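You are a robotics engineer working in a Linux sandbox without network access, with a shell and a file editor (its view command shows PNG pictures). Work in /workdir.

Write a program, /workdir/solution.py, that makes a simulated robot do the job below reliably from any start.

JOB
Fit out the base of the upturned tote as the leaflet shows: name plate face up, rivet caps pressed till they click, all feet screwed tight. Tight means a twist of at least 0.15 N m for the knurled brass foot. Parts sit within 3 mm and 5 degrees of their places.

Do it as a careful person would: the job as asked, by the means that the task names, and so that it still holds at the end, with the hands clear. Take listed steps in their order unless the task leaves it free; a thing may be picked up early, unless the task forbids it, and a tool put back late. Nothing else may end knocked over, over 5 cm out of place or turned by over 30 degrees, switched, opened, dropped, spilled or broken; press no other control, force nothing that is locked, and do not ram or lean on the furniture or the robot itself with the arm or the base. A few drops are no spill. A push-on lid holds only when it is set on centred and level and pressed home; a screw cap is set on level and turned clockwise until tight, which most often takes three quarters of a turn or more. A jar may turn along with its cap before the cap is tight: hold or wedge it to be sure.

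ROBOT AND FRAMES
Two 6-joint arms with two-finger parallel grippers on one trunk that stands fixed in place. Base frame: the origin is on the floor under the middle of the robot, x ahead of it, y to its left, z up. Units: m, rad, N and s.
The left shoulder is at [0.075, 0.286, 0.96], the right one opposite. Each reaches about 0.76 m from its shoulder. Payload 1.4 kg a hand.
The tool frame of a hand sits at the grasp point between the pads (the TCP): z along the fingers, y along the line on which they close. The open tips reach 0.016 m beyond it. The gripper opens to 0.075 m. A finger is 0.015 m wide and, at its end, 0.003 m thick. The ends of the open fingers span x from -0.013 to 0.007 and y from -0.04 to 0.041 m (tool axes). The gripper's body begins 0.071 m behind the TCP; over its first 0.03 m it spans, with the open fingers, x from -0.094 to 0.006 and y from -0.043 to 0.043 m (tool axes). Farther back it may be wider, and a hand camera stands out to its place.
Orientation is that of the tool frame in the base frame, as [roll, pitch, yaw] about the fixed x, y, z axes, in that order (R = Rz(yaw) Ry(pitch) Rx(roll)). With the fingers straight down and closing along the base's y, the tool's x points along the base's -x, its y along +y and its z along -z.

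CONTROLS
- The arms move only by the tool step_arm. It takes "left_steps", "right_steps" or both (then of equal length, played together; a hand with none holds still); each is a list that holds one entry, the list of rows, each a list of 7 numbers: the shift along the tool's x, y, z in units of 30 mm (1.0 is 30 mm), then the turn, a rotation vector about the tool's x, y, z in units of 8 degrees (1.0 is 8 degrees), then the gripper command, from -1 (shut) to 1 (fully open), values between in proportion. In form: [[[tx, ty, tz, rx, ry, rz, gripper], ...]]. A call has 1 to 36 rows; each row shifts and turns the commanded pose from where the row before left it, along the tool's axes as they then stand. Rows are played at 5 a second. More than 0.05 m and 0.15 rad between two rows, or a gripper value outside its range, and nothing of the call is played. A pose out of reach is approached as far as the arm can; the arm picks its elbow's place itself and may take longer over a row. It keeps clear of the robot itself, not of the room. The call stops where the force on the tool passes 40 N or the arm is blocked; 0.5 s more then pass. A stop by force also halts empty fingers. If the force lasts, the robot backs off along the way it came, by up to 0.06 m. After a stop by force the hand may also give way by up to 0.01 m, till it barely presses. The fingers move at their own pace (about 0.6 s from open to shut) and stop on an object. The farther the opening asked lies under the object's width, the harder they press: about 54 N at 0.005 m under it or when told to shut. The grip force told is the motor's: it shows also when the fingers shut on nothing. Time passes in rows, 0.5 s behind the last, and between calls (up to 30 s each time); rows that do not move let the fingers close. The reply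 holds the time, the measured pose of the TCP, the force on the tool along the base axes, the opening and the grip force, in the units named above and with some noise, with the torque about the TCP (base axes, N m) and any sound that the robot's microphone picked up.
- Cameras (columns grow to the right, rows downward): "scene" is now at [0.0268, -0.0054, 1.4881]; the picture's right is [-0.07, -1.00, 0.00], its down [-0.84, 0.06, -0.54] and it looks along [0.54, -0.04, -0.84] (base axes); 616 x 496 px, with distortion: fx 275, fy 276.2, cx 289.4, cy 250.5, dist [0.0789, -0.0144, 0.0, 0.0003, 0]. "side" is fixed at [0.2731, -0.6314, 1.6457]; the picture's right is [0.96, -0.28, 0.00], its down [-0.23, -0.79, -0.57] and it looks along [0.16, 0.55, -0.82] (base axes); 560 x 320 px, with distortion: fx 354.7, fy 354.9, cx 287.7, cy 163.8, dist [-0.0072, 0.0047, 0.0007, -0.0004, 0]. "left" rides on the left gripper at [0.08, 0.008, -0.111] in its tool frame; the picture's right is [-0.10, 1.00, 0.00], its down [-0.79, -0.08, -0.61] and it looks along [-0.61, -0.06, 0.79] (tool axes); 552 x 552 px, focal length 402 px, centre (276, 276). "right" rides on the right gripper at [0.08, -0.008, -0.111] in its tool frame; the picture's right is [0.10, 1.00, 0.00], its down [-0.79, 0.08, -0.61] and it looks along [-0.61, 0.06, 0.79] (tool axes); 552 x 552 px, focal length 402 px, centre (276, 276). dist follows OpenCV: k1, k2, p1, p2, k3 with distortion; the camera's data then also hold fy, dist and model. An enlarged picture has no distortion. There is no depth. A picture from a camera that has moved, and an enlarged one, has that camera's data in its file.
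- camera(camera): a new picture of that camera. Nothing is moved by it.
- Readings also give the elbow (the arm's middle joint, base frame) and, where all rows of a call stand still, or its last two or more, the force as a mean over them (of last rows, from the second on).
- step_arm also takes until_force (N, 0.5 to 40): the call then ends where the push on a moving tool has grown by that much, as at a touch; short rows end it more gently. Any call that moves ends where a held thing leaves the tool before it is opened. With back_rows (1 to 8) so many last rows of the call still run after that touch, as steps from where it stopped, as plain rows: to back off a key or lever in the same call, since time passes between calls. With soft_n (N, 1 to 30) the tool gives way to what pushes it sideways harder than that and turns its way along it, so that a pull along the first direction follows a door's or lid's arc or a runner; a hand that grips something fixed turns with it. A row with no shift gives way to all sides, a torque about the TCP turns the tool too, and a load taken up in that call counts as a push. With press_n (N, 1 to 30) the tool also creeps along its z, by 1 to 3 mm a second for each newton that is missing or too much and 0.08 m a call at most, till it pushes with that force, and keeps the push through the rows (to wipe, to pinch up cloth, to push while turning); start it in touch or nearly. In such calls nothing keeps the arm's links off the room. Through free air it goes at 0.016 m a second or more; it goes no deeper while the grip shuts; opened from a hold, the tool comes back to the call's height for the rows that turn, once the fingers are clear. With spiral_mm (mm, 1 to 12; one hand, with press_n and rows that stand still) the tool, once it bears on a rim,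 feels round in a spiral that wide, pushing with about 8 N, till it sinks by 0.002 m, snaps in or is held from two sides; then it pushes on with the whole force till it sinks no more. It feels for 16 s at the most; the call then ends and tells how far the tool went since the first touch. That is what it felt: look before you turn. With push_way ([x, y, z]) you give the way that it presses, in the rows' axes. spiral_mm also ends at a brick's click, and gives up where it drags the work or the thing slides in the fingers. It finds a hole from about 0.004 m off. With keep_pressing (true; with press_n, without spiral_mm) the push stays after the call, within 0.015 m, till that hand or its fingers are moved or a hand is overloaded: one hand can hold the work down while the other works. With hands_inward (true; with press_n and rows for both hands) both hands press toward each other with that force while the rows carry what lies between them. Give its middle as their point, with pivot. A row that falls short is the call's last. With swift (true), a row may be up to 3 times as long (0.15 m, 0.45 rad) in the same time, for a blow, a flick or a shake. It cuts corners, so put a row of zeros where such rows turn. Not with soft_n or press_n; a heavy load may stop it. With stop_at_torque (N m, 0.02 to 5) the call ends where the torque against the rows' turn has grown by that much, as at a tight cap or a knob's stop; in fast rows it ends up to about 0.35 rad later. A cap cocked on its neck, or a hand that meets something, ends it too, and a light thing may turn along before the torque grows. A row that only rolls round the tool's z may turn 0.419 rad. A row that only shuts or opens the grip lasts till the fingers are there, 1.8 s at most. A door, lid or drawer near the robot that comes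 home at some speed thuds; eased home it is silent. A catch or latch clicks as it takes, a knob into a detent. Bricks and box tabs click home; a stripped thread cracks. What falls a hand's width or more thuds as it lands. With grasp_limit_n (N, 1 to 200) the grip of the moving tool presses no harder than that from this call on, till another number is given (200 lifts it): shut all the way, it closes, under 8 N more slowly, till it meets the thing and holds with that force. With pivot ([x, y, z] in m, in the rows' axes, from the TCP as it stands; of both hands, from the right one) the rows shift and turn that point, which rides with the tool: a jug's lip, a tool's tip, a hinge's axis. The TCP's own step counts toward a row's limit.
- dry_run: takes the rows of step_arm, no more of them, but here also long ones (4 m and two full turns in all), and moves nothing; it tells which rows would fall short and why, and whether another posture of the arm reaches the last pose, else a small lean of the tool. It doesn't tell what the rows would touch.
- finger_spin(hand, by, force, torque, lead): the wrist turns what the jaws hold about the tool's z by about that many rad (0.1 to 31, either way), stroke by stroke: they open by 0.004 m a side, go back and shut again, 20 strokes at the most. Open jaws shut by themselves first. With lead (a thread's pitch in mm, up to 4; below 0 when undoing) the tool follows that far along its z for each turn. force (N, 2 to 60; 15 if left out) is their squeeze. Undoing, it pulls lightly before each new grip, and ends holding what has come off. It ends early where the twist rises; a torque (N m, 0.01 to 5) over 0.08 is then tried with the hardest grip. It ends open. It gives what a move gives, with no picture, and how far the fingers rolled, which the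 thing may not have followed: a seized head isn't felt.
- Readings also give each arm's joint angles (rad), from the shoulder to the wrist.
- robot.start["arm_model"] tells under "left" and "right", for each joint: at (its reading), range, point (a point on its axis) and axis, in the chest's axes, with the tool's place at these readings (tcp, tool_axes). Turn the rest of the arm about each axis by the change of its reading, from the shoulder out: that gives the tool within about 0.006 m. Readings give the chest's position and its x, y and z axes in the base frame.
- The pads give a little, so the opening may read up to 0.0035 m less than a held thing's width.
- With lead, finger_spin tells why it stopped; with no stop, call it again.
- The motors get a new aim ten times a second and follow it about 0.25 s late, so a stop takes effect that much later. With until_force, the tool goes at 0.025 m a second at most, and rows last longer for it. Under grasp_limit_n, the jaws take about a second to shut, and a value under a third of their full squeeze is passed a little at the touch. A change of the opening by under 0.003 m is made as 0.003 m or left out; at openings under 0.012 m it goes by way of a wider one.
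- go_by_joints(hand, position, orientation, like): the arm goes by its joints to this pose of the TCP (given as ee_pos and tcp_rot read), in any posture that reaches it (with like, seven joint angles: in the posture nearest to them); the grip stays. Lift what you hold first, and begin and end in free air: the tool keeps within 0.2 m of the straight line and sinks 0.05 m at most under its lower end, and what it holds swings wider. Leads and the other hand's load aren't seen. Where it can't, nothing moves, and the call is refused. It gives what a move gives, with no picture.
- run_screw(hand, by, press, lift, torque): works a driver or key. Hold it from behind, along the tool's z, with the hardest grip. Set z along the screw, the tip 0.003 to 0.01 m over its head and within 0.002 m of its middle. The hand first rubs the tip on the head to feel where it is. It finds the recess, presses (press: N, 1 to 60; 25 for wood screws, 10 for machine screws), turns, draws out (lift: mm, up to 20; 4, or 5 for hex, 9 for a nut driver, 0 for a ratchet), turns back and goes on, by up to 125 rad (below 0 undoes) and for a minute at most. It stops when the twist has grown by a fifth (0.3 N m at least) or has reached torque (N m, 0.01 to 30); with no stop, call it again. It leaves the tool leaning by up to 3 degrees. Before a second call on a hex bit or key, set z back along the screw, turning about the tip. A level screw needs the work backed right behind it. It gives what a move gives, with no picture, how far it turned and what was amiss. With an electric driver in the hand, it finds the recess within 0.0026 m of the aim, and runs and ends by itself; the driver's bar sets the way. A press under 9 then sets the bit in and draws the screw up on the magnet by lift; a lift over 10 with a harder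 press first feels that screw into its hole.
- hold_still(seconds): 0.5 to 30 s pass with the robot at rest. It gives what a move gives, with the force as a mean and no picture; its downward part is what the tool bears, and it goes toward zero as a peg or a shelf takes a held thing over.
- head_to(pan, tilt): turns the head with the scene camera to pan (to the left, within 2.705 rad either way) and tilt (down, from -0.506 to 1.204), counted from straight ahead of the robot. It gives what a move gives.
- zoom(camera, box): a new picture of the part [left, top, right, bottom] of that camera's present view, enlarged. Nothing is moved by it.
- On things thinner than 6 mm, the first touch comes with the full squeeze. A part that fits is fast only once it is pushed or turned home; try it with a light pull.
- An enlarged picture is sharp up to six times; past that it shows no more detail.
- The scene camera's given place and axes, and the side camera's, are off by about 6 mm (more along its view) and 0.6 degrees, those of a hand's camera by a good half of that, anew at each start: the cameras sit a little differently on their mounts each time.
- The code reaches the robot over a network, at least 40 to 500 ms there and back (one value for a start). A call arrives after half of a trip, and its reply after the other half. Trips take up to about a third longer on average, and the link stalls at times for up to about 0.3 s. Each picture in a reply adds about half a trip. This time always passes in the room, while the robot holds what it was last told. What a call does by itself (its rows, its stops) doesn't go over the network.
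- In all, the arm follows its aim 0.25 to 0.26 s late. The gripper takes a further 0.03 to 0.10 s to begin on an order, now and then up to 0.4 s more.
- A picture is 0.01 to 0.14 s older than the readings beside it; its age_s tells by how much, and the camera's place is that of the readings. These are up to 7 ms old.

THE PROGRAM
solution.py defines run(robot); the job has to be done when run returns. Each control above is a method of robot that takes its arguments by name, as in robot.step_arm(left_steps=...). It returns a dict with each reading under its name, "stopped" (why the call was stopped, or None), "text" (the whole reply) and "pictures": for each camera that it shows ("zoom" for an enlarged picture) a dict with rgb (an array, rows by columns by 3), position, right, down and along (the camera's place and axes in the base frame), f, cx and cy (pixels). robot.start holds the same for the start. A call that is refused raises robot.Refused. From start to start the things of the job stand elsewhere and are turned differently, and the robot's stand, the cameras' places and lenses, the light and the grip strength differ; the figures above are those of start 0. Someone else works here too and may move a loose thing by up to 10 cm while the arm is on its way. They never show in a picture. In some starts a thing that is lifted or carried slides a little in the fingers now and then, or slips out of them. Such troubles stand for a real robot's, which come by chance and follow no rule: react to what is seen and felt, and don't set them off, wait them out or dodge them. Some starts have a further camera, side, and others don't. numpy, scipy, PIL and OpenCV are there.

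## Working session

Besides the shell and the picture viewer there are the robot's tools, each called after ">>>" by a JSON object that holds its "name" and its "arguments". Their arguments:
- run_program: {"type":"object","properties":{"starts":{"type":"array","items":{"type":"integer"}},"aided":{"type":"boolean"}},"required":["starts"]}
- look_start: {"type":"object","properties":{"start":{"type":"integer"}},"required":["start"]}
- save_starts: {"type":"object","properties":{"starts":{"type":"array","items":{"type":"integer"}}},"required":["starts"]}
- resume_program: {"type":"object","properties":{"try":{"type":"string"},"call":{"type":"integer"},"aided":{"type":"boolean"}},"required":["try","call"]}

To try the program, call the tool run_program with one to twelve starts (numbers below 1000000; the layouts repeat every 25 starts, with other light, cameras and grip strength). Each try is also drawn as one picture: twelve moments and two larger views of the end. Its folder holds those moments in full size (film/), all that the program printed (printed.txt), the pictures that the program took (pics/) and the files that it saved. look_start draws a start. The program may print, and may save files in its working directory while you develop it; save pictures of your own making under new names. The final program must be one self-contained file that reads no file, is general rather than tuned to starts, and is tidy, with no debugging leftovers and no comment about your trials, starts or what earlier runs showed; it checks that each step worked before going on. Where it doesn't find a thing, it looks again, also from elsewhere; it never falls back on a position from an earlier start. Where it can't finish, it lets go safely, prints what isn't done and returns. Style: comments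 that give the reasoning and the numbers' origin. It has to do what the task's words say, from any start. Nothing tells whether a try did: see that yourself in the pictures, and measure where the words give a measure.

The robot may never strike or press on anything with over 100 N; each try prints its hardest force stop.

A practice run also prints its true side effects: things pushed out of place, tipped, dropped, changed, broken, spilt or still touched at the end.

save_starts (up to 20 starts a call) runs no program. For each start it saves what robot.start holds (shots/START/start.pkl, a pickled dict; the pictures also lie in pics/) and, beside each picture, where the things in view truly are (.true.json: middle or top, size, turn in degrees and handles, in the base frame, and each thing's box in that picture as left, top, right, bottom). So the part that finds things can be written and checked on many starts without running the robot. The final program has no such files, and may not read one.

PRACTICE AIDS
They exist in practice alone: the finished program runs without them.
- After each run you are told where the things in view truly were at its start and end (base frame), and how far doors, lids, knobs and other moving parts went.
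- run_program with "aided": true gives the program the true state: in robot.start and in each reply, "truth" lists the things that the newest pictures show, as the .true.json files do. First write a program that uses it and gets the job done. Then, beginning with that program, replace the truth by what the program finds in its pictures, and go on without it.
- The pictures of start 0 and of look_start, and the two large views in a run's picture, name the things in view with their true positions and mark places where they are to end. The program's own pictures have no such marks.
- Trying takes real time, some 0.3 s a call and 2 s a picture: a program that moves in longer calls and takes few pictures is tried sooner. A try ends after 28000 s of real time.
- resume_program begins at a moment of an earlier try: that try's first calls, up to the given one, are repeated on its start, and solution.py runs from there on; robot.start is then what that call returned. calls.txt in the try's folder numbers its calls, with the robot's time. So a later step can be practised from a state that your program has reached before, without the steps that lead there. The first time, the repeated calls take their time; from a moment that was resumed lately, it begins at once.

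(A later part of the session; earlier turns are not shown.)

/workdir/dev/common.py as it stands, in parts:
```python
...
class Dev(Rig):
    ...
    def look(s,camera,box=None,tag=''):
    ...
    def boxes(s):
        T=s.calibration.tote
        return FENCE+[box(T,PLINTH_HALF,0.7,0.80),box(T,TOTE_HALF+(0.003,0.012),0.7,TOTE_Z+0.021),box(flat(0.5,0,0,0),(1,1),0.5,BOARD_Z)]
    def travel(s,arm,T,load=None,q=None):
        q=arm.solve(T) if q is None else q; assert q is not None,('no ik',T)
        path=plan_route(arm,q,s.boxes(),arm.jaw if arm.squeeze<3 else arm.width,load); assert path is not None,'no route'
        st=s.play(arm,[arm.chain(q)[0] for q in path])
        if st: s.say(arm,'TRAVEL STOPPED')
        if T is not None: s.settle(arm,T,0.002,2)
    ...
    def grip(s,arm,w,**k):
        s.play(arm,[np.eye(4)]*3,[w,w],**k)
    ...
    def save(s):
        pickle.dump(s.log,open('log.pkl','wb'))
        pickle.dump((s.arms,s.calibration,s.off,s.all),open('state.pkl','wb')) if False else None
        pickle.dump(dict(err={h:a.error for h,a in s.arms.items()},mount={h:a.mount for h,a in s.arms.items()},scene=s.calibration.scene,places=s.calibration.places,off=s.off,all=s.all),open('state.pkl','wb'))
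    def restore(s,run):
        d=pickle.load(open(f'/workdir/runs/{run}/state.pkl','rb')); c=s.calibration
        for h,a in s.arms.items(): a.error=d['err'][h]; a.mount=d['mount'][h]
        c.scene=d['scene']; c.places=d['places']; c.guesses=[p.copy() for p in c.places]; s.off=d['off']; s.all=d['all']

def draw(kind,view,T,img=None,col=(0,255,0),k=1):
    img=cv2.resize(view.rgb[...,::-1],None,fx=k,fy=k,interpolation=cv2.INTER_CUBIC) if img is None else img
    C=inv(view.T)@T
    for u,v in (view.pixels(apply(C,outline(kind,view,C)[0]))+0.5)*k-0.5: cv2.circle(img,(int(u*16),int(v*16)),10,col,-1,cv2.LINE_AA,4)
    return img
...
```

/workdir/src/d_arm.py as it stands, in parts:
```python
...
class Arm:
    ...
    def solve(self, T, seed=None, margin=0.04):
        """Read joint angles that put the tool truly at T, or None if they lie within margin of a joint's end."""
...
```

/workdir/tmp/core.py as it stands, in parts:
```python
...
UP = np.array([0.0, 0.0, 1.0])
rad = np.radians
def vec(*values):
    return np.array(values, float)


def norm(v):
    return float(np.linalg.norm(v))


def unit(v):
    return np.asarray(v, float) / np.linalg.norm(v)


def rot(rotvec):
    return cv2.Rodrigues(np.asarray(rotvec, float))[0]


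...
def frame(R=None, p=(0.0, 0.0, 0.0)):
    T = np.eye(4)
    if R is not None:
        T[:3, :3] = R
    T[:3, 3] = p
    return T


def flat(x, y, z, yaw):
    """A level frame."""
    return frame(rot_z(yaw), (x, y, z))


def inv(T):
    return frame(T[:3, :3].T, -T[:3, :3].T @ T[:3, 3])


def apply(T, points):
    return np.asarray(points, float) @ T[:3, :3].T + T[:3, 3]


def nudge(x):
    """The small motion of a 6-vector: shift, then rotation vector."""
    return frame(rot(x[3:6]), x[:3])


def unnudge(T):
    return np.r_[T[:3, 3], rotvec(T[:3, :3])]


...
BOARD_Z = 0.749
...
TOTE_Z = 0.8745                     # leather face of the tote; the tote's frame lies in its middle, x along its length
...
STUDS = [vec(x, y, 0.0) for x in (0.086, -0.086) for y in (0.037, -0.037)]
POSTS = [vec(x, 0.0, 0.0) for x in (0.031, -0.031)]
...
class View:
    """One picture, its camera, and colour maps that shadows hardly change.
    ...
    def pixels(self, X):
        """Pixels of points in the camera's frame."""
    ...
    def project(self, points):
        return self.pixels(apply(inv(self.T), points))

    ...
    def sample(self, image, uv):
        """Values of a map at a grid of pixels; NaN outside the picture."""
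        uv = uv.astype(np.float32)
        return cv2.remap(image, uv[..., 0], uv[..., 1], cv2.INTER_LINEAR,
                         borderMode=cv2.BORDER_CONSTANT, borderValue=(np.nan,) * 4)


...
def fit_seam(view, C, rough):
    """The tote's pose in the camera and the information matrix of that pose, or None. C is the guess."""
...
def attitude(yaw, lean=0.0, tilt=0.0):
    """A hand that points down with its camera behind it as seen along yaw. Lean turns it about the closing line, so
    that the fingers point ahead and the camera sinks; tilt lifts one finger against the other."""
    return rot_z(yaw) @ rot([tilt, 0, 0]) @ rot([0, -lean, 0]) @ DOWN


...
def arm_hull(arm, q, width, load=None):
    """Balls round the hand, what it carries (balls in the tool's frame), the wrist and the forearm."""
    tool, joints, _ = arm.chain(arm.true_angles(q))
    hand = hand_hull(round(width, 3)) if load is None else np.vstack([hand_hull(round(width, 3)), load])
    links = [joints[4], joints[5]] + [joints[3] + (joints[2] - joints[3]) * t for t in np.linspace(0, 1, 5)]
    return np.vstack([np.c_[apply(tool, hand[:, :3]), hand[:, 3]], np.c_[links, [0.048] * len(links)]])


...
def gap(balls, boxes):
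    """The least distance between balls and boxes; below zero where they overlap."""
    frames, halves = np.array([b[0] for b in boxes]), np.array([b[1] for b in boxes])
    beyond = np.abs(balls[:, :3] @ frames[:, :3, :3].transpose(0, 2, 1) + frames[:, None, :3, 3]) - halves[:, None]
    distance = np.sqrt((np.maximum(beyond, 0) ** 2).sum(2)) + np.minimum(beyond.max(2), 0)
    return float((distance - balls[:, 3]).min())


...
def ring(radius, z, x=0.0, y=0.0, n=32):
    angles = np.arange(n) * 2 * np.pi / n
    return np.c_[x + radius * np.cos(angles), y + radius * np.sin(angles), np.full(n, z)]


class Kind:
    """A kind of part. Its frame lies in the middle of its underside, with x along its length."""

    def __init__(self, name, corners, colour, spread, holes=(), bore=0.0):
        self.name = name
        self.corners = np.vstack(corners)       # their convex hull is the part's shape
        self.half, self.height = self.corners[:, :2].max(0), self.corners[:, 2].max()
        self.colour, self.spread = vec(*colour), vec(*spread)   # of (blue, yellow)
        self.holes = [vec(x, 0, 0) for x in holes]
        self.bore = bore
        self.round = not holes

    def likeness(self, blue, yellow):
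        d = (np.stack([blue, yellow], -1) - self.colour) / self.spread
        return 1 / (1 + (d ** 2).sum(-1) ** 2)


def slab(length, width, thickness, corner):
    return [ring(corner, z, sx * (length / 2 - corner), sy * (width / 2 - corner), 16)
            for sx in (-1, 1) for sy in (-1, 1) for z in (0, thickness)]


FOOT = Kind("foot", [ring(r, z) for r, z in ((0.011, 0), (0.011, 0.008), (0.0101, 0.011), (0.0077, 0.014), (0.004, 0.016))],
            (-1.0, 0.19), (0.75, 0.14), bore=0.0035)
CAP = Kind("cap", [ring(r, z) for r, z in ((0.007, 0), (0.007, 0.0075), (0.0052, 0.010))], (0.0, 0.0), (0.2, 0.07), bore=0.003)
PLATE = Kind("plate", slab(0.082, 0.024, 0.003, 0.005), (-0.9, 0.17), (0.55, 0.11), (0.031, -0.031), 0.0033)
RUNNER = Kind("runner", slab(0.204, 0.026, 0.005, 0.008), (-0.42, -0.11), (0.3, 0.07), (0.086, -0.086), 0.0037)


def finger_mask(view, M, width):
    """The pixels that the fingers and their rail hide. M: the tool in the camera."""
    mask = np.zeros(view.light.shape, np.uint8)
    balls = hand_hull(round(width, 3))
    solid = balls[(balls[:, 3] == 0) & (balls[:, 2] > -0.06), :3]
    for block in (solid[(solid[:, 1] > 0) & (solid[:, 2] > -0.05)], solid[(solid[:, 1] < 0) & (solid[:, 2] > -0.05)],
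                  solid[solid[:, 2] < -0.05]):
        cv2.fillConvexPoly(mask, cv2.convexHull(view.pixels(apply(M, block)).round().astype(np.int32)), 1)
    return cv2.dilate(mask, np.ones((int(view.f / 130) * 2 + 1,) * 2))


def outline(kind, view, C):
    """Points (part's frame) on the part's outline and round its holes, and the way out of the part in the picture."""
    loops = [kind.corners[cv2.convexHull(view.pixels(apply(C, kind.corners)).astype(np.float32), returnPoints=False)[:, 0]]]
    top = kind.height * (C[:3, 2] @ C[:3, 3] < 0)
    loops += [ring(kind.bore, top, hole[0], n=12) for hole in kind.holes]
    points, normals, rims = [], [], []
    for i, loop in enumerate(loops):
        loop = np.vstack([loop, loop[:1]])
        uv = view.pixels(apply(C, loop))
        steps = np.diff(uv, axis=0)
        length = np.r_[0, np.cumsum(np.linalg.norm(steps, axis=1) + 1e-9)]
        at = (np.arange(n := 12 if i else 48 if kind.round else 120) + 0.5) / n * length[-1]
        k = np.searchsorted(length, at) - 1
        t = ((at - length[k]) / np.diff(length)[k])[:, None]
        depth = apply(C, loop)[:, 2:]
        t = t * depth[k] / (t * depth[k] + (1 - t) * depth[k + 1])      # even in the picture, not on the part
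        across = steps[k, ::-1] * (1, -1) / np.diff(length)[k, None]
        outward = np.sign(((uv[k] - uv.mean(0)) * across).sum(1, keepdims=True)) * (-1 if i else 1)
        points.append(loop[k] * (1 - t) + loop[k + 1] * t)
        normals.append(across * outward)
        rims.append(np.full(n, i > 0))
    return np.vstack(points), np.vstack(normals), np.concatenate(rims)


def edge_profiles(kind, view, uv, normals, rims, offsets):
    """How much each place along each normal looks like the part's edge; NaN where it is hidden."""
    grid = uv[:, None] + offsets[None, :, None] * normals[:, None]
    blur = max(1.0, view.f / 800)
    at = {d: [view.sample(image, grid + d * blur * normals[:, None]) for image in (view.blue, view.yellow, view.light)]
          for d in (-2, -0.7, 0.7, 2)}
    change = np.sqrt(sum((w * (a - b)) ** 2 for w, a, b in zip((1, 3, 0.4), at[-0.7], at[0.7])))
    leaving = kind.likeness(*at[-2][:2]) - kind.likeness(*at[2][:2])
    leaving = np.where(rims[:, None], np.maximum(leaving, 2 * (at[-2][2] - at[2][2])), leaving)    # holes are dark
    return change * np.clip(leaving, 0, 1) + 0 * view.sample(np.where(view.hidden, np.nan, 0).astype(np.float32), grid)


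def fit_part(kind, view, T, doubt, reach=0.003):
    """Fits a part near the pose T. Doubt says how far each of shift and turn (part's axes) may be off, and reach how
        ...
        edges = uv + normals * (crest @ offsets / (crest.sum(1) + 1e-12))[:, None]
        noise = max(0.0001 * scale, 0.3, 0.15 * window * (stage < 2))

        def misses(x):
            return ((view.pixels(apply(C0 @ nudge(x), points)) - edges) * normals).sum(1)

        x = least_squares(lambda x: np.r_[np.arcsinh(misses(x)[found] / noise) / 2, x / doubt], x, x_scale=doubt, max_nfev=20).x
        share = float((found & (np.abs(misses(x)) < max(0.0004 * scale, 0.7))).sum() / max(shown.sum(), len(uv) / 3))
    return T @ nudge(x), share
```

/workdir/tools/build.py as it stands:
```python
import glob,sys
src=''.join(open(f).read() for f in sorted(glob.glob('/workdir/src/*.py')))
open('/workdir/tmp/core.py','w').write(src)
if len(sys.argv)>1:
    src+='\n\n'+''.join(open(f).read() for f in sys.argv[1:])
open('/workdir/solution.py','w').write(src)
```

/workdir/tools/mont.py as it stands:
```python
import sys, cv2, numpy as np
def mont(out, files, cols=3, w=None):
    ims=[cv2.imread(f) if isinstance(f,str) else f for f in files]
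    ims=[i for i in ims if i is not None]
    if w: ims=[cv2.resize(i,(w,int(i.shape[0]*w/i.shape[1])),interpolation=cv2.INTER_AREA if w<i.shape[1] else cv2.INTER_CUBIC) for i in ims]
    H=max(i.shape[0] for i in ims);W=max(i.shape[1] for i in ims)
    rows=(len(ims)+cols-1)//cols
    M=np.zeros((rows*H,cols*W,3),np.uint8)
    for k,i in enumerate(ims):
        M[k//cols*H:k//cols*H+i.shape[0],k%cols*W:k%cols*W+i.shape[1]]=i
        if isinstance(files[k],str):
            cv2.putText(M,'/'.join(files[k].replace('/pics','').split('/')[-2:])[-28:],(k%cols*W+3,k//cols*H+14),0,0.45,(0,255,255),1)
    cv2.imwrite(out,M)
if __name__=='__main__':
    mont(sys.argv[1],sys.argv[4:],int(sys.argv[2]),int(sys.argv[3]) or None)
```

```bash
cd /workdir; cat $(ls -d runs/*|tail -1)/printed.txt | cut -c1-250 | sed 's/stopped in row.*/STOP/'
```

```text
seen [ 0.4703 -0.3368  0.7572] 0.7430555555555556
seen [ 0.4651 -0.3363  0.7532] 0.5763888888888888
at 443.5 [ 0.4659 -0.3276  0.8115] z [ 0.013  0.093 -0.996] yaw 88.2 F [-2.9 -2.9 27.4] T [2.65 0.49 0.48] w 0.0383 1.9 []
grip 446.7 [ 0.4646 -0.3293  0.8119] z [ 0.012  0.083 -0.997] yaw 89.1 F [-7.92 -3.17 26.52] T [ 2.57 -1.25  0.81] w 0.0 39.1 []
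plate_in in hand [ 0.  0. -0.  0. -0. -0.] 0.0
pl0 in hand [-0. -0.  0. -0.  0.  0.] 0.0
seam [ 1.4 -0.4 -1.3 -0.8  2.3  1.7] [ True  True False  True]
servo 5 [[0.4, 0.5, -0.3], [0.4, 0.4, -0.1]]
pl1 in hand [ 0.  0.  0.  0. -0. -0.] 0.0
seam [ 0.9  0.5 -1.   0.2  2.4  0. ] [ True  True False  True]
servo 5 [[-0.7, -0.1, 0.7], [-0.7, -0.2, 0.6]]
touch 464.1 [ 0.4256 -0.1776  0.944 ] z [ 0.088 -0.012 -0.996] yaw -1.3 F [1.3 0.5 0.7] T [-0.02  0.   -0.01] w 0.0 39.3 ["STOP
rel [-0.0001  0.0001  0.0117 -0.0009  0.0028 -0.0021]
pl3 in hand [ 0.  0. -0. -0.  0. -0.] 0.0
([0.458, -0.329, 0.758], -91.0, 0, {'foot_top_z': [0.757, 0.76]})
([0.458, -0.329, 0.758], -91.0, 0, {'foot_top_z': [0.757, 0.76]})
seam [ 0.9  1.  -1.4  0.3  2.1 -0.7] [ True  True False  True]
[-0.0003  0.0003 -0.0009 -0.0009 -0.0074  0.0006] 0.0763888888888889
seen [ 0.3225 -0.4188  0.7521] 0.7291666666666666
seen [ 0.3226 -0.4186  0.7524] 0.625
at 480.4 [ 0.3229 -0.4187  0.7702] z [ 0.005  0.003 -1.   ] yaw -23.6 F [-3.9  2.1  1.2] T [-0.04 -0.01  0.  ] w 0.0281 0.2 []
grip 482.3 [ 0.3224 -0.4178  0.7693] z [-0.001  0.006 -1.   ] yaw -23.5 F [-1.02  0.11  0.85] T [ 0.04 -0.02 -0.02] w 0.0133 15.8 []
cap0_in in hand [ 0.0006 -0.0005 -0.0002 -0.0017 -0.0008  0.    ] 0.5238095238095238
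c00 in hand [-0.0008  0.0011 -0.0005 -0.0014 -0.0001 -0.    ] 0.38095238095238093
seam [ 0.6  0.1 -0.5 -3.   0.8  1.4] [ True  True  True  True]
servo 5 [[0.5, -0.5, 0.7]]
c01 in hand [-0. -0.  0.  0.  0. -0.] 0.0
seam [ 0.4  0.6 -0.3 -3.4  1.4 -0.6] [ True  True  True  True]
servo 5 [[-0.0, 0.2, 1.3]]
touch 502.3 [ 0.3886 -0.1768  0.9037] z [-0.004  0.009 -1.   ] yaw 17.2 F [ 0.3 -1.3 -0.5] T [0.01 0.01 0.01] w 0.013 20.0 ["STOP
rel [ 0.0006 -0.0002  0.012   0.0015 -0.0035  0.0017]
c03 in hand [ 0.  0.  0. -0. -0.  0.] 0.0
([0.376, -0.172, 0.888], 7.0, 0, {'foot_top_z': [0.883, 0.894]})
press 503.8 [ 0.3887 -0.1765  0.9034] z [ 0.003  0.01  -1.   ] yaw 17.2 F [3.21 1.43 4.37] T [-0.04  0.01 -0.02] w 0.013 20.0 []
rel [ 0.0009  0.0001  0.0117  0.0005 -0.0104  0.0015]
c0p6 in hand [-0. -0.  0. -0. -0.  0.] 0.0
([0.376, -0.172, 0.888], 7.0, 1, {'foot_top_z': [0.883, 0.894]})
press 505.4 [ 0.3909 -0.1756  0.8978] z [ 0.018  0.015 -1.   ] yaw 17.3 F [2.31 1.04 7.13] T [ 0.04  0.05 -0.01] w 0.0128 19.2 []
rel [ 0.0036  0.0003  0.0061  0.0003 -0.0262  0.0035]
c0p12 in hand [-0.  0. -0. -0. -0. -0.] 0.0
([0.379, -0.172, 0.884], 17.0, 47, {'foot_top_z': [0.875, 0.893]})
press 506.9 [ 0.3927 -0.1753  0.8916] z [ 0.035  0.022 -0.999] yaw 17.3 F [ 3.27  1.25 11.81] T [ 0.02  0.03 -0.01] w 0.013 19.8 []
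rel [ 0.0057  0.     -0.0001  0.0022 -0.0449  0.0035]
c0p18 in hand [ 0.  0.  0.  0. -0.  0.] 0.0
([0.381, -0.171, 0.881], 21.0, 84, {'foot_top_z': [0.874, 0.889]})
press 508.4 [ 0.3936 -0.1752  0.8889] z [ 0.051  0.027 -0.998] yaw 17.3 F [ 2.64  1.48 18.33] T [-0.15 -0.01  0.01] w 0.013 19.4 []
rel [ 0.0068 -0.0001 -0.0027  0.0021 -0.0607  0.0035]
c0p25 in hand [ 0. -0.  0. -0. -0. -0.] 0.0
([0.382, -0.171, 0.881], 68.0, 89, {'foot_top_z': [0.874, 0.888]})
([0.381, -0.169, 0.881], -72.0, 90, {'foot_top_z': [0.872, 0.889]})
seen [ 0.471  -0.4355  0.7536] 0.6458333333333334
seen [ 0.4685 -0.435   0.7526] 0.6666666666666666
at 531.6 [ 0.4651 -0.4339  0.7712] z [ 0.474 -0.152 -0.867] yaw -17.6 F [ 1.3 -0.4  0.6] T [ 0.06  0.05 -0.02] w 0.0281 0.0 []
grip 533.8 [ 0.4656 -0.4337  0.773 ] z [ 0.481 -0.152 -0.864] yaw -17.6 F [ 0.45 -0.27 -0.1 ] T [ 0.04  0.01 -0.01] w 0.0 23.9 []
cap1_in in hand [ 0. -0.  0. -0.  0. -0.] 0.0
c10 in hand [-0.  0. -0. -0. -0. -0.] 0.0
seam [ 1.2  0.9 -1.   3.4  0.  -3.1] [ True  True False  True]
servo 4 [[-0.0, -0.6, -0.7]]
c11 in hand [ 0.  0.  0.  0.  0. -0.] 0.0
seam [ 0.7  1.1 -0.6  1.8  0.  -3.7] [ True  True False  True]
servo 4 [[-0.1, 0.3, -0.8]]
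touch 549.4 [ 0.448  -0.1805  0.9005] z [ 0.484  0.15  -0.862] yaw 17.1 F [-1.3  0.  -0.2] T [ 0.02 -0.09  0.02] w 0.0 23.2 ["STOP
rel [ 0.0012  0.      0.0062  0.0004 -0.0034 -0.001 ]
c13 in hand [ 0.  0.  0. -0. -0. -0.] 0.0
([0.381, -0.169, 0.881], -72.0, 90, {'foot_top_z': [0.872, 0.889]})
press 550.9 [ 0.4487 -0.1806  0.8998] z [ 0.489  0.151 -0.859] yaw 17.1 F [0.93 0.77 5.4 ] T [-0.03  0.08  0.  ] w 0.0 23.1 []
rel [ 0.0019 -0.0003  0.0056  0.0004 -0.0094 -0.001 ]
c1p6 in hand [-0. -0.  0.  0.  0. -0.] 0.0
([0.381, -0.169, 0.881], -72.0, 90, {'foot_top_z': [0.872, 0.889]})
press 552.5 [ 0.4484 -0.1801  0.8995] z [ 0.497  0.153 -0.854] yaw 17.1 F [-1.19 -0.22 10.79] T [-0.02  0.06 -0.03] w 0.0 23.0 []
rel [ 0.002   0.0002  0.0053  0.0003 -0.0183 -0.0012]
c1p12 in hand [ 0.  0. -0. -0.  0.  0.] 0.0
([0.381, -0.169, 0.881], -72.0, 90, {'foot_top_z': [0.872, 0.889]})
press 554.0 [ 0.4484 -0.1802  0.8989] z [ 0.508  0.157 -0.847] yaw 17.1 F [-4.05 -0.7  15.39] T [ 0.   -0.02 -0.04] w 0.0 22.2 []
rel [ 0.0022  0.0001  0.0048  0.0002 -0.0321 -0.0012]
c1p18 in hand [ 0. -0.  0. -0.  0. -0.] 0.0
([0.381, -0.169, 0.881], -72.0, 90, {'foot_top_z': [0.872, 0.889]})
press 555.5 [ 0.4482 -0.1803  0.8985] z [ 0.519  0.16  -0.84 ] yaw 17.1 F [-8.32 -2.66 21.1 ] T [ 0.    0.05 -0.01] w 0.0 23.5 []
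rel [ 0.0024  0.0002  0.0044  0.0001 -0.0459 -0.0012]
c1p25 in hand [-0. -0. -0. -0.  0. -0.] 0.0
([0.381, -0.169, 0.881], -72.0, 90, {'foot_top_z': [0.872, 0.889]})
([0.381, -0.169, 0.881], -72.0, 90, {'foot_top_z': [0.872, 0.889]})
```

```bash
cd /workdir; R=runs/016_start5; python3 - <<'E'
import cv2,sys
sys.path.insert(0,'tools')
from mont import mont
R='runs/016_start5/'
ims=[cv2.imread(R+'plate_pre.png')]
for n in ['cap0_pre','cap0_in','c00','c01','c03','cap1_pre']:
    ims.append(cv2.imread(R+n+'.png')[300:660,370:730])
ims.append(cv2.imread(R+'c11.png'))
mont('tmp/a.png',ims,4,380)
E
```

```text
(no output)
```

View /workdir/tmp/a.png

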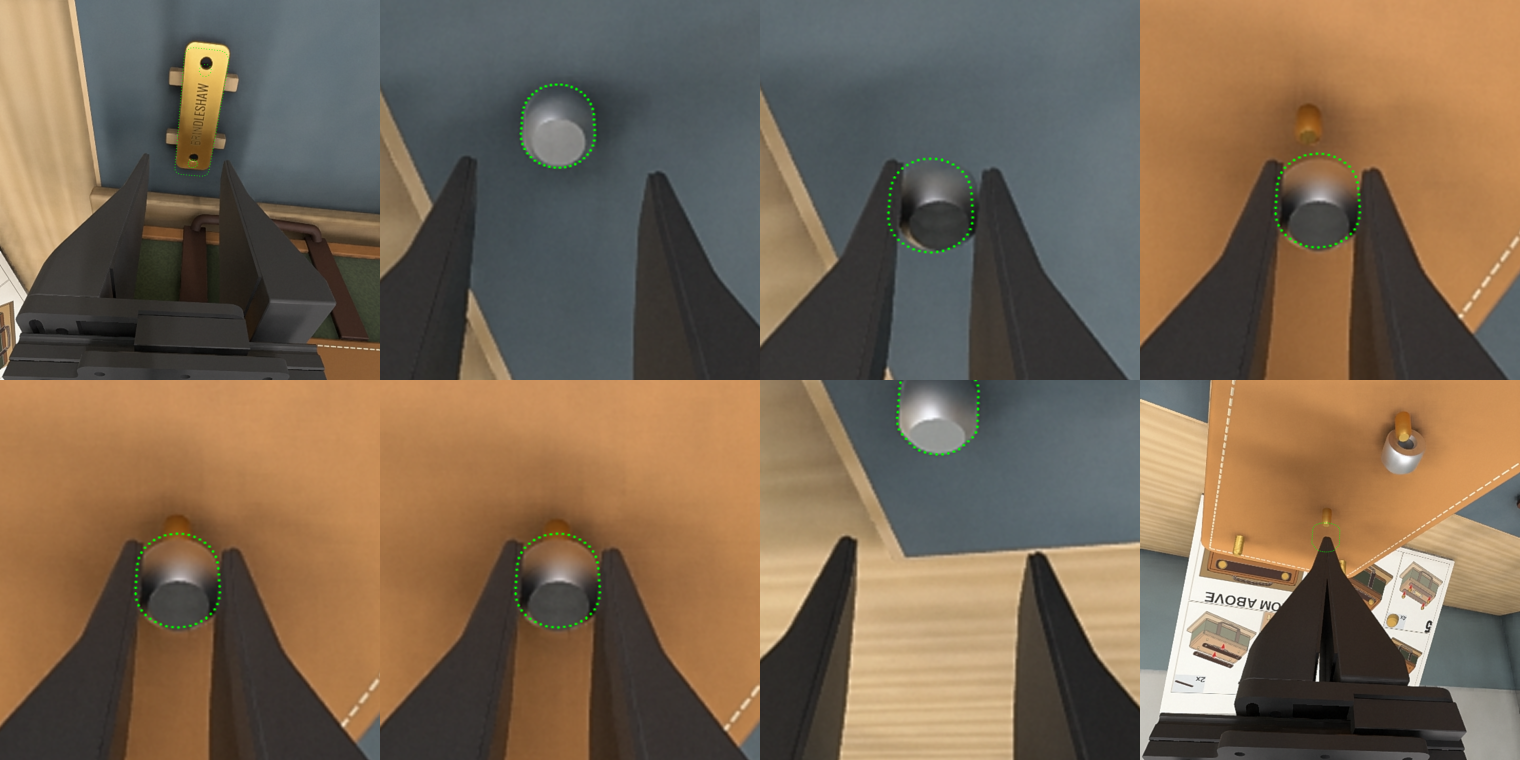

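```bash
cd /workdir; cat > dev/t5.py <<'E'
def run(robot):
    s=Dev(robot); a=s.arms['right']; a.jaw=0.024
    s.restore('012_start5')
    try:
        s.grip(a,0.06); T=s.calibration.tote
        foot=min((apply(T,p) for p in STUDS),key=lambda p:norm(p-a.base))+(0,0,0.012)
        cap=apply(s.off,vec(0.381,-0.169,0.881))
        def zoom(p,half,tag):
            v=s.look('right',tag=tag+'_full'); uv=v.project(p); k=half*v.f/apply(inv(v.T),p)[2]
            if (uv-k).min()>0 and (uv+k).max()<552: s.look('right',[uv[0]-k,uv[1]-k,uv[0]+k,uv[1]+k],tag=tag)
        for name,p,half in (('foot',foot,0.02),('cap',cap,0.02),('stud',apply(T,STUDS[2]+(0,0,0.006)),0.02),('post',apply(T,POSTS[1]+(0,0,0.004)),0.02)):
            for yaw,lean in ((-60,0),(-20,25),(20,38),(20,-12),(60,15),(100,0))[:6 if name in('foot','cap') else 4]:
                R=attitude(rad(yaw),rad(lean)); al=R@vec(-0.55,0,0.83)
                P=frame(R,p-al*0.02); P[2,3]=max(P[2,3],TOTE_Z+0.042)
                q=a.solve(P)
                if q is None or gap(arm_hull(a,q,0.06),s.boxes())<0.002: print('skip',name,yaw,lean); continue
                s.travel(a,P); zoom(p,half,name)
        p=apply(s.off,vec(0.468,-0.43,0.754))
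        for yaw,lean in ((-60,0),(-20,25),(20,35),(20,0)):
            R=attitude(rad(yaw),rad(lean)); al=R@vec(-0.55,0,0.83); P=frame(R,p-al*0.02); P[2,3]=max(P[2,3],BOARD_Z+0.035)
            q=a.solve(P)
            if q is None or gap(arm_hull(a,q,0.06),s.boxes())<0.002: print('skip',yaw,lean); continue
            s.travel(a,P); zoom(p,0.02,'cap2')
    finally: s.save()
E
python3 tools/build.py dev/common.py dev/t5.py; tail -2 runs/016_start5/calls.txt
```

```text
449 558.3 s step_arm
450 558.4 s camera
```

>>> {"name": "resume_program", "arguments": {"try": "runs/016_start5", "call": 449, "aided": true}}

```text
start 5: the program ran to its end; ended at 678 s after 84 calls; force stops 5, the hardest at 72 N; side effects: none; picture: runs/017_start5/film.png
truly, at the start (base frame, m): upturned tote bag middle [0.404, -0.175, 0.818], turned 178.0 degrees; leather runner middle [0.407, 0.172, 0.759], turned -91.0 degrees; leather runner middle [0.473, 0.171, 0.759], turned -91.0 degrees; brass name plate middle [0.458, -0.329, 0.758], turned -91.0 degrees; rivet cap middle [0.314, -0.414, 0.754], turned -35.0 degrees; rivet cap middle [0.464, -0.429, 0.754], turned 8.0 degrees; knurled brass foot middle [0.304, 0.047, 0.757], turned 173.0 degrees; knurled brass foot middle [0.553, 0.015, 0.752], turned 167.0 degrees; knurled brass foot middle [0.24, -0.13, 0.757], turned 177.0 degrees; knurled brass foot middle [0.27, -0.287, 0.757], turned -133.0 degrees; tote job board middle [0.389, -0.082, 0.748], turned -91.0 degrees
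truly, at the end (base frame, m): upturned tote bag middle [0.405, -0.175, 0.818], turned 178.0 degrees; leather runner middle [0.407, 0.172, 0.759], turned -91.0 degrees; leather runner middle [0.473, 0.171, 0.759], turned -91.0 degrees; brass name plate middle [0.458, -0.329, 0.758], turned -91.0 degrees; rivet cap middle [0.381, -0.169, 0.881], turned -72.0 degrees; rivet cap middle [0.468, -0.43, 0.754], turned 10.0 degrees; knurled brass foot middle [0.304, 0.047, 0.757], turned 173.0 degrees; knurled brass foot middle [0.553, 0.015, 0.752], turned 166.0 degrees; knurled brass foot middle [0.241, -0.13, 0.757], turned 177.0 degrees; knurled brass foot middle [0.318, -0.209, 0.887], turned -123.0 degrees; tote job board middle [0.389, -0.082, 0.748], turned -91.0 degrees; blue thread cone middle [0.81, -0.69, 0.802], turned 90.0 degrees
skip cap 20 -12
skip stud 20 -12
skip post 20 -12
```

```bash
cd /workdir; python3 - <<'E'
import pickle,sys,glob
sys.path.insert(0,'tools')
from mont import mont
L=pickle.load(open(sorted(glob.glob('runs/*'))[-1]+'/log.pkl','rb'))
print([(i,l['tag']) for i,l in enumerate(L) if l['box']])
mont('tmp/a.png',[l['pic']['rgb'][...,::-1].copy() for l in L if l['box']],6,260)
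E
```

```text
[(1, 'foot'), (3, 'foot'), (5, 'foot'), (7, 'foot'), (9, 'foot'), (11, 'foot'), (13, 'cap'), (15, 'cap'), (17, 'cap'), (19, 'cap'), (21, 'cap'), (23, 'stud'), (25, 'stud'), (27, 'stud'), (29, 'post'), (31, 'post'), (33, 'post'), (35, 'cap2'), (37, 'cap2'), (39, 'cap2'), (41, 'cap2')]
```

View /workdir/tmp/a.png

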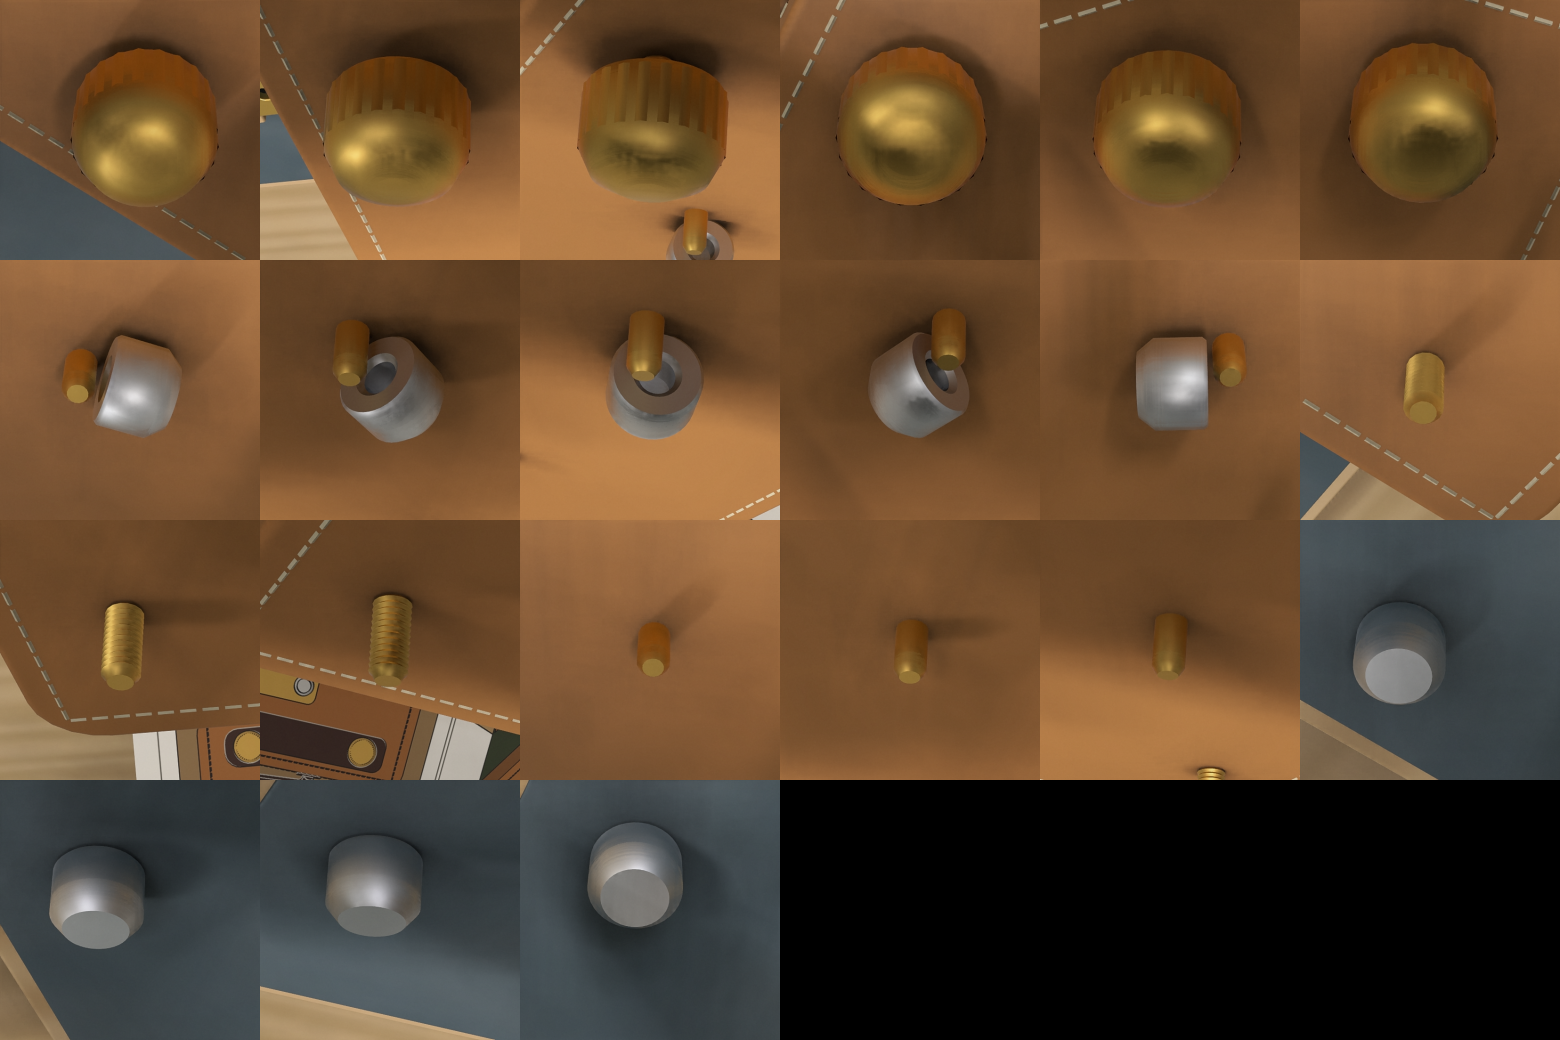

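```bash
cd /workdir; python3 - <<'E'
s=open('src/g_parts.py').read()
a=s.index('class Kind'); b=s.index('def finger_mask')
s=s[:a]+'''class Kind:
    """A kind of part. Its frame lies in the middle of its underside, with x along its length."""

    def __init__(self, name, corners, rims, colour, spread, holes=()):
        self.name = name
        self.corners = np.vstack(corners)       # their convex hull is the part's shape
        self.half, self.height = self.corners[:, :2].max(0), self.corners[:, 2].max()
        self.rims = rims                        # circles (radius, z, x) that show while their face is toward the camera
        self.colour, self.spread = vec(*colour), vec(*spread)   # of (blue, yellow)
        self.holes = [vec(x, 0, 0) for x in holes]
        self.round = not holes

    def likeness(self, blue, yellow):
        d = (np.stack([blue, yellow], -1) - self.colour) / self.spread
        return 1 / (1 + (d ** 2).sum(-1) ** 2)


def slab(length, width, thickness, corner):
    return [ring(corner, z, sx * (length / 2 - corner), sy * (width / 2 - corner), 16)
            for sx in (-1, 1) for sy in (-1, 1) for z in (0, thickness)]


def turned(*profile):
    return [ring(radius, z, n=48) for radius, z in profile]


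FOOT = Kind("foot", turned((0.011, 0), (0.011, 0.010), (0.009, 0.0135), (0.005, 0.016)), [(0.004, 0, 0), (0.0108, 0, 0)],
            (-1.0, 0.19), (0.75, 0.14))
CAP = Kind("cap", turned((0.007, 0), (0.007, 0.008), (0.005, 0.010)), [(0.005, 0.010, 0), (0.0037, 0, 0), (0.007, 0, 0)],
           (0.0, 0.0), (0.2, 0.07))
PLATE = Kind("plate", slab(0.082, 0.024, 0.003, 0.005), [(0.0033, z, x) for x in (0.031, -0.031) for z in (0, 0.003)],
             (-0.9, 0.17), (0.55, 0.11), (0.031, -0.031))
RUNNER = Kind("runner", slab(0.204, 0.026, 0.005, 0.008), [(0.0037, z, x) for x in (0.086, -0.086) for z in (0, 0.005)],
              (-0.42, -0.11), (0.3, 0.07), (0.086, -0.086))


'''+s[b:]
s=s.replace('''    top = kind.height * (C[:3, 2] @ C[:3, 3] < 0)
    loops += [ring(kind.bore, top, hole[0], n=12) for hole in kind.holes]
''','''    eye = inv(C)[:3, 3]
    loops += [ring(radius, z, x, n=48) for radius, z, x in kind.rims if unit(eye - (x, 0, z))[2] * (1 if z else -1) > 0.1]
''')
s=s.replace("n := 12 if i else 48 if kind.round else 120","n := (24 if i else 48) if kind.round else (12 if i else 120)")
s=s.replace('''    change = np.sqrt(sum((w * (a - b)) ** 2 for w, a, b in zip((1, 3, 0.4), at[-0.7], at[0.7])))
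    leaving = kind.likeness(*at[-2][:2]) - kind.likeness(*at[2][:2])
    leaving = np.where(rims[:, None], np.maximum(leaving, 2 * (at[-2][2] - at[2][2])), leaving)    # holes are dark
    return change * np.clip(leaving, 0, 1) + 0 * view.sample(np.where(view.hidden, np.nan, 0).astype(np.float32), grid)
''','''    change = np.sqrt(sum((w * (a - b)) ** 2 for w, a, b in zip((1, 3, 1 if kind.round else 0.4), at[-0.7], at[0.7])))
    if not kind.round:                  # the round parts mirror their surroundings, so any sharp edge may be theirs
        leaving = kind.likeness(*at[-2][:2]) - kind.likeness(*at[2][:2])
        change *= np.clip(np.where(rims[:, None], np.maximum(leaving, 2 * (at[-2][2] - at[2][2])), leaving), 0, 1)
    return change + view.sample(np.where(view.hidden, np.nan, 0).astype(np.float32), grid)
''')
s=s.replace("    return T @ nudge(x), share","    view.dbg = edges[found], normals[found], rims[found]\n    return T @ nudge(x), share")
open('src/g_parts.py','w').write(s)
E
python3 tools/build.py dev/common.py; cp solution.py tmp/core.py; cat > tmp/shape.py <<'E'
import sys,pickle; sys.path.insert(0,'/workdir/tmp'); sys.path.insert(0,'/workdir/tools')
from core import *
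from mont import mont
L=pickle.load(open('runs/017_start5/log.pkl','rb')); S=pickle.load(open('runs/012_start5/state.pkl','rb'))
ims=[]
def views(tag):
    out=[]
    for i,l in enumerate(L):
        if l['tag']==tag:
            f=View(L[i-1]['pic']); f.T=L[i-1]['T']; v=View(l['pic'])
            if tag=='cap2': v.T=l['T']
            else:
                r=fit_seam(f,inv(f.T)@l['tote'],False)
                if r[2].sum()<3: continue
                v.T=inv(r[0])@inv(f.told)@v.told
            out.append(v)
    return out
def shapefit(tag,make,p0,sp,T0,doubt,kind0,per=0.0002):
    V=views(tag); p=np.array(p0); T=T0
    for it in range(3):
        k=make(p); D=[]
        for v in V:
            P,sh=fit_part(k,v,T,doubt,0.004 if it==0 else 0.001); D.append(v.dbg)
            if it==2: ims.append(draw(k,v,P)); print(tag,(unnudge(inv(T)@P)*1000).round(2),sh)
        def res(z):
            k=make(z[:len(p)]); x=z[len(p):len(p)+6]; R=[(z[:len(p)]-p0)/sp,x/doubt.clip(1e-6),z[len(p)+6:]/per]
            for j,(v,(e,n,rim)) in enumerate(zip(V,D)):
                C=frame(p=z[len(p)+6+3*j:][:3])@inv(v.T)@T@nudge(x); uv=v.pixels(apply(C,k.corners))
                r=(n@uv.T).max(1)-(n*e).sum(1)
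                if rim.any():
                    rr=[(n@v.pixels(apply(C,ring(a,b,n=96))).T).min(1)-(n*e).sum(1) for a,b,_ in k.rims if (inv(C)[2,3]-b)*(1 if b else -1)>0]
                    rr=np.array(rr); r=np.where(rim,rr[np.abs(rr).argmin(0),np.arange(len(r))],r)
                R.append(np.arcsinh(r/0.7))
            return np.concatenate(R)
        z=least_squares(res,np.r_[p,np.zeros(6+3*len(V))],x_scale=1e-3).x; p=z[:len(p)]; T=T@nudge(z[len(p):len(p)+6])
    print(tag,(p*1000).round(2),'at',(T[:3,3]*1000).round(2),T[:3,2],np.std(res(z)))
stud=vec(0.086,0.037,0)
shapefit('foot',lambda p:Kind('f',turned((p[0],0),(p[0],p[1]),(p[2],p[3]),(p[4],p[5])),[],(0,0),(1,1)),[.011,.010,.009,.0135,.005,.016],0.002,flat(.086,.037,.005,0),vec(.002,.002,.002,0,0,0),FOOT)
mk=lambda p:Kind('f',turned((p[0],0),(p[0],p[1]),(p[2],p[3])),[(p[2],p[3],0),(p[4],0,0),(p[0],0,0)],(0,0),(1,1))
T=inv(L[0]['tote'])@S['off']@flat(0.381,-0.169,0.8815,0); d=unit((T[:3,3]-POSTS[0])*(1,1,0)); T=frame(rot(np.cross(UP,d)*np.pi/2),T[:3,3]-d*0.005)
shapefit('cap',mk,[.007,.008,.005,.010,.0037],0.002,T,vec(.002,.002,.002,0.2,0.2,0),CAP)
shapefit('cap2',mk,[.007,.008,.005,.010,.0037],vec(1e-5,.002,.002,.002,.002),S['off']@flat(0.468,-0.43,BOARD_Z,0)@frame(p=(-0.003,-0.004,0)),vec(.004,.004,.002,0.01,0.01,0),CAP,0.001)
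pin=lambda p:Kind('f',turned((p[0],0),(p[0],p[1]),(p[2],p[3])),[(p[2],p[3],0)],(0,0),(1,1))
shapefit('stud',pin,[.003,.011,.002,.0125],0.002,frame(p=STUDS[2]),vec(.001,.001,0,0,0,0),CAP)
shapefit('post',pin,[.0025,.007,.0015,.009],0.002,frame(p=POSTS[1]),vec(.001,.001,0,0,0,0),CAP)
mont('tmp/a.png',ims,6,260)
E
python3 tmp/shape.py
```

```text
Traceback (most recent call last):
  File "/workdir/tmp/shape.py", line 38, in <module>
    shapefit('foot',lambda p:Kind('f',turned((p[0],0),(p[0],p[1]),(p[2],p[3]),(p[4],p[5])),[],(0,0),(1,1)),[.011,.010,.009,.0135,.005,.016],0.002,flat(.086,.037,.005,0),vec(.002,.002,.002,0,0,0),FOOT)
    ~~~~~~~~^^^^^^^^^^^^^^^^^^^^^^^^^^^^^^^^^^^^^^^^^^^^^^^^^^^^^^^^^^^^^^^^^^^^^^^^^^^^^^^^^^^^^^^^^^^^^^^^^^^^^^^^^^^^^^^^^^^^^^^^^^^^^^^^^^^^^^^^^^^^^^^^^^^^^^^^^^^^^^^^^^^^^^^^^^^^^^^^^^^^^^^^^^^^
  File "/workdir/tmp/shape.py", line 19, in shapefit
    V=views(tag); p=np.array(p0); T=T0
  File "/workdir/tmp/shape.py", line 14, in views
    if r[2].sum()<3: continue
       ~^^^
TypeError: 'NoneType' object is not subscriptable
```

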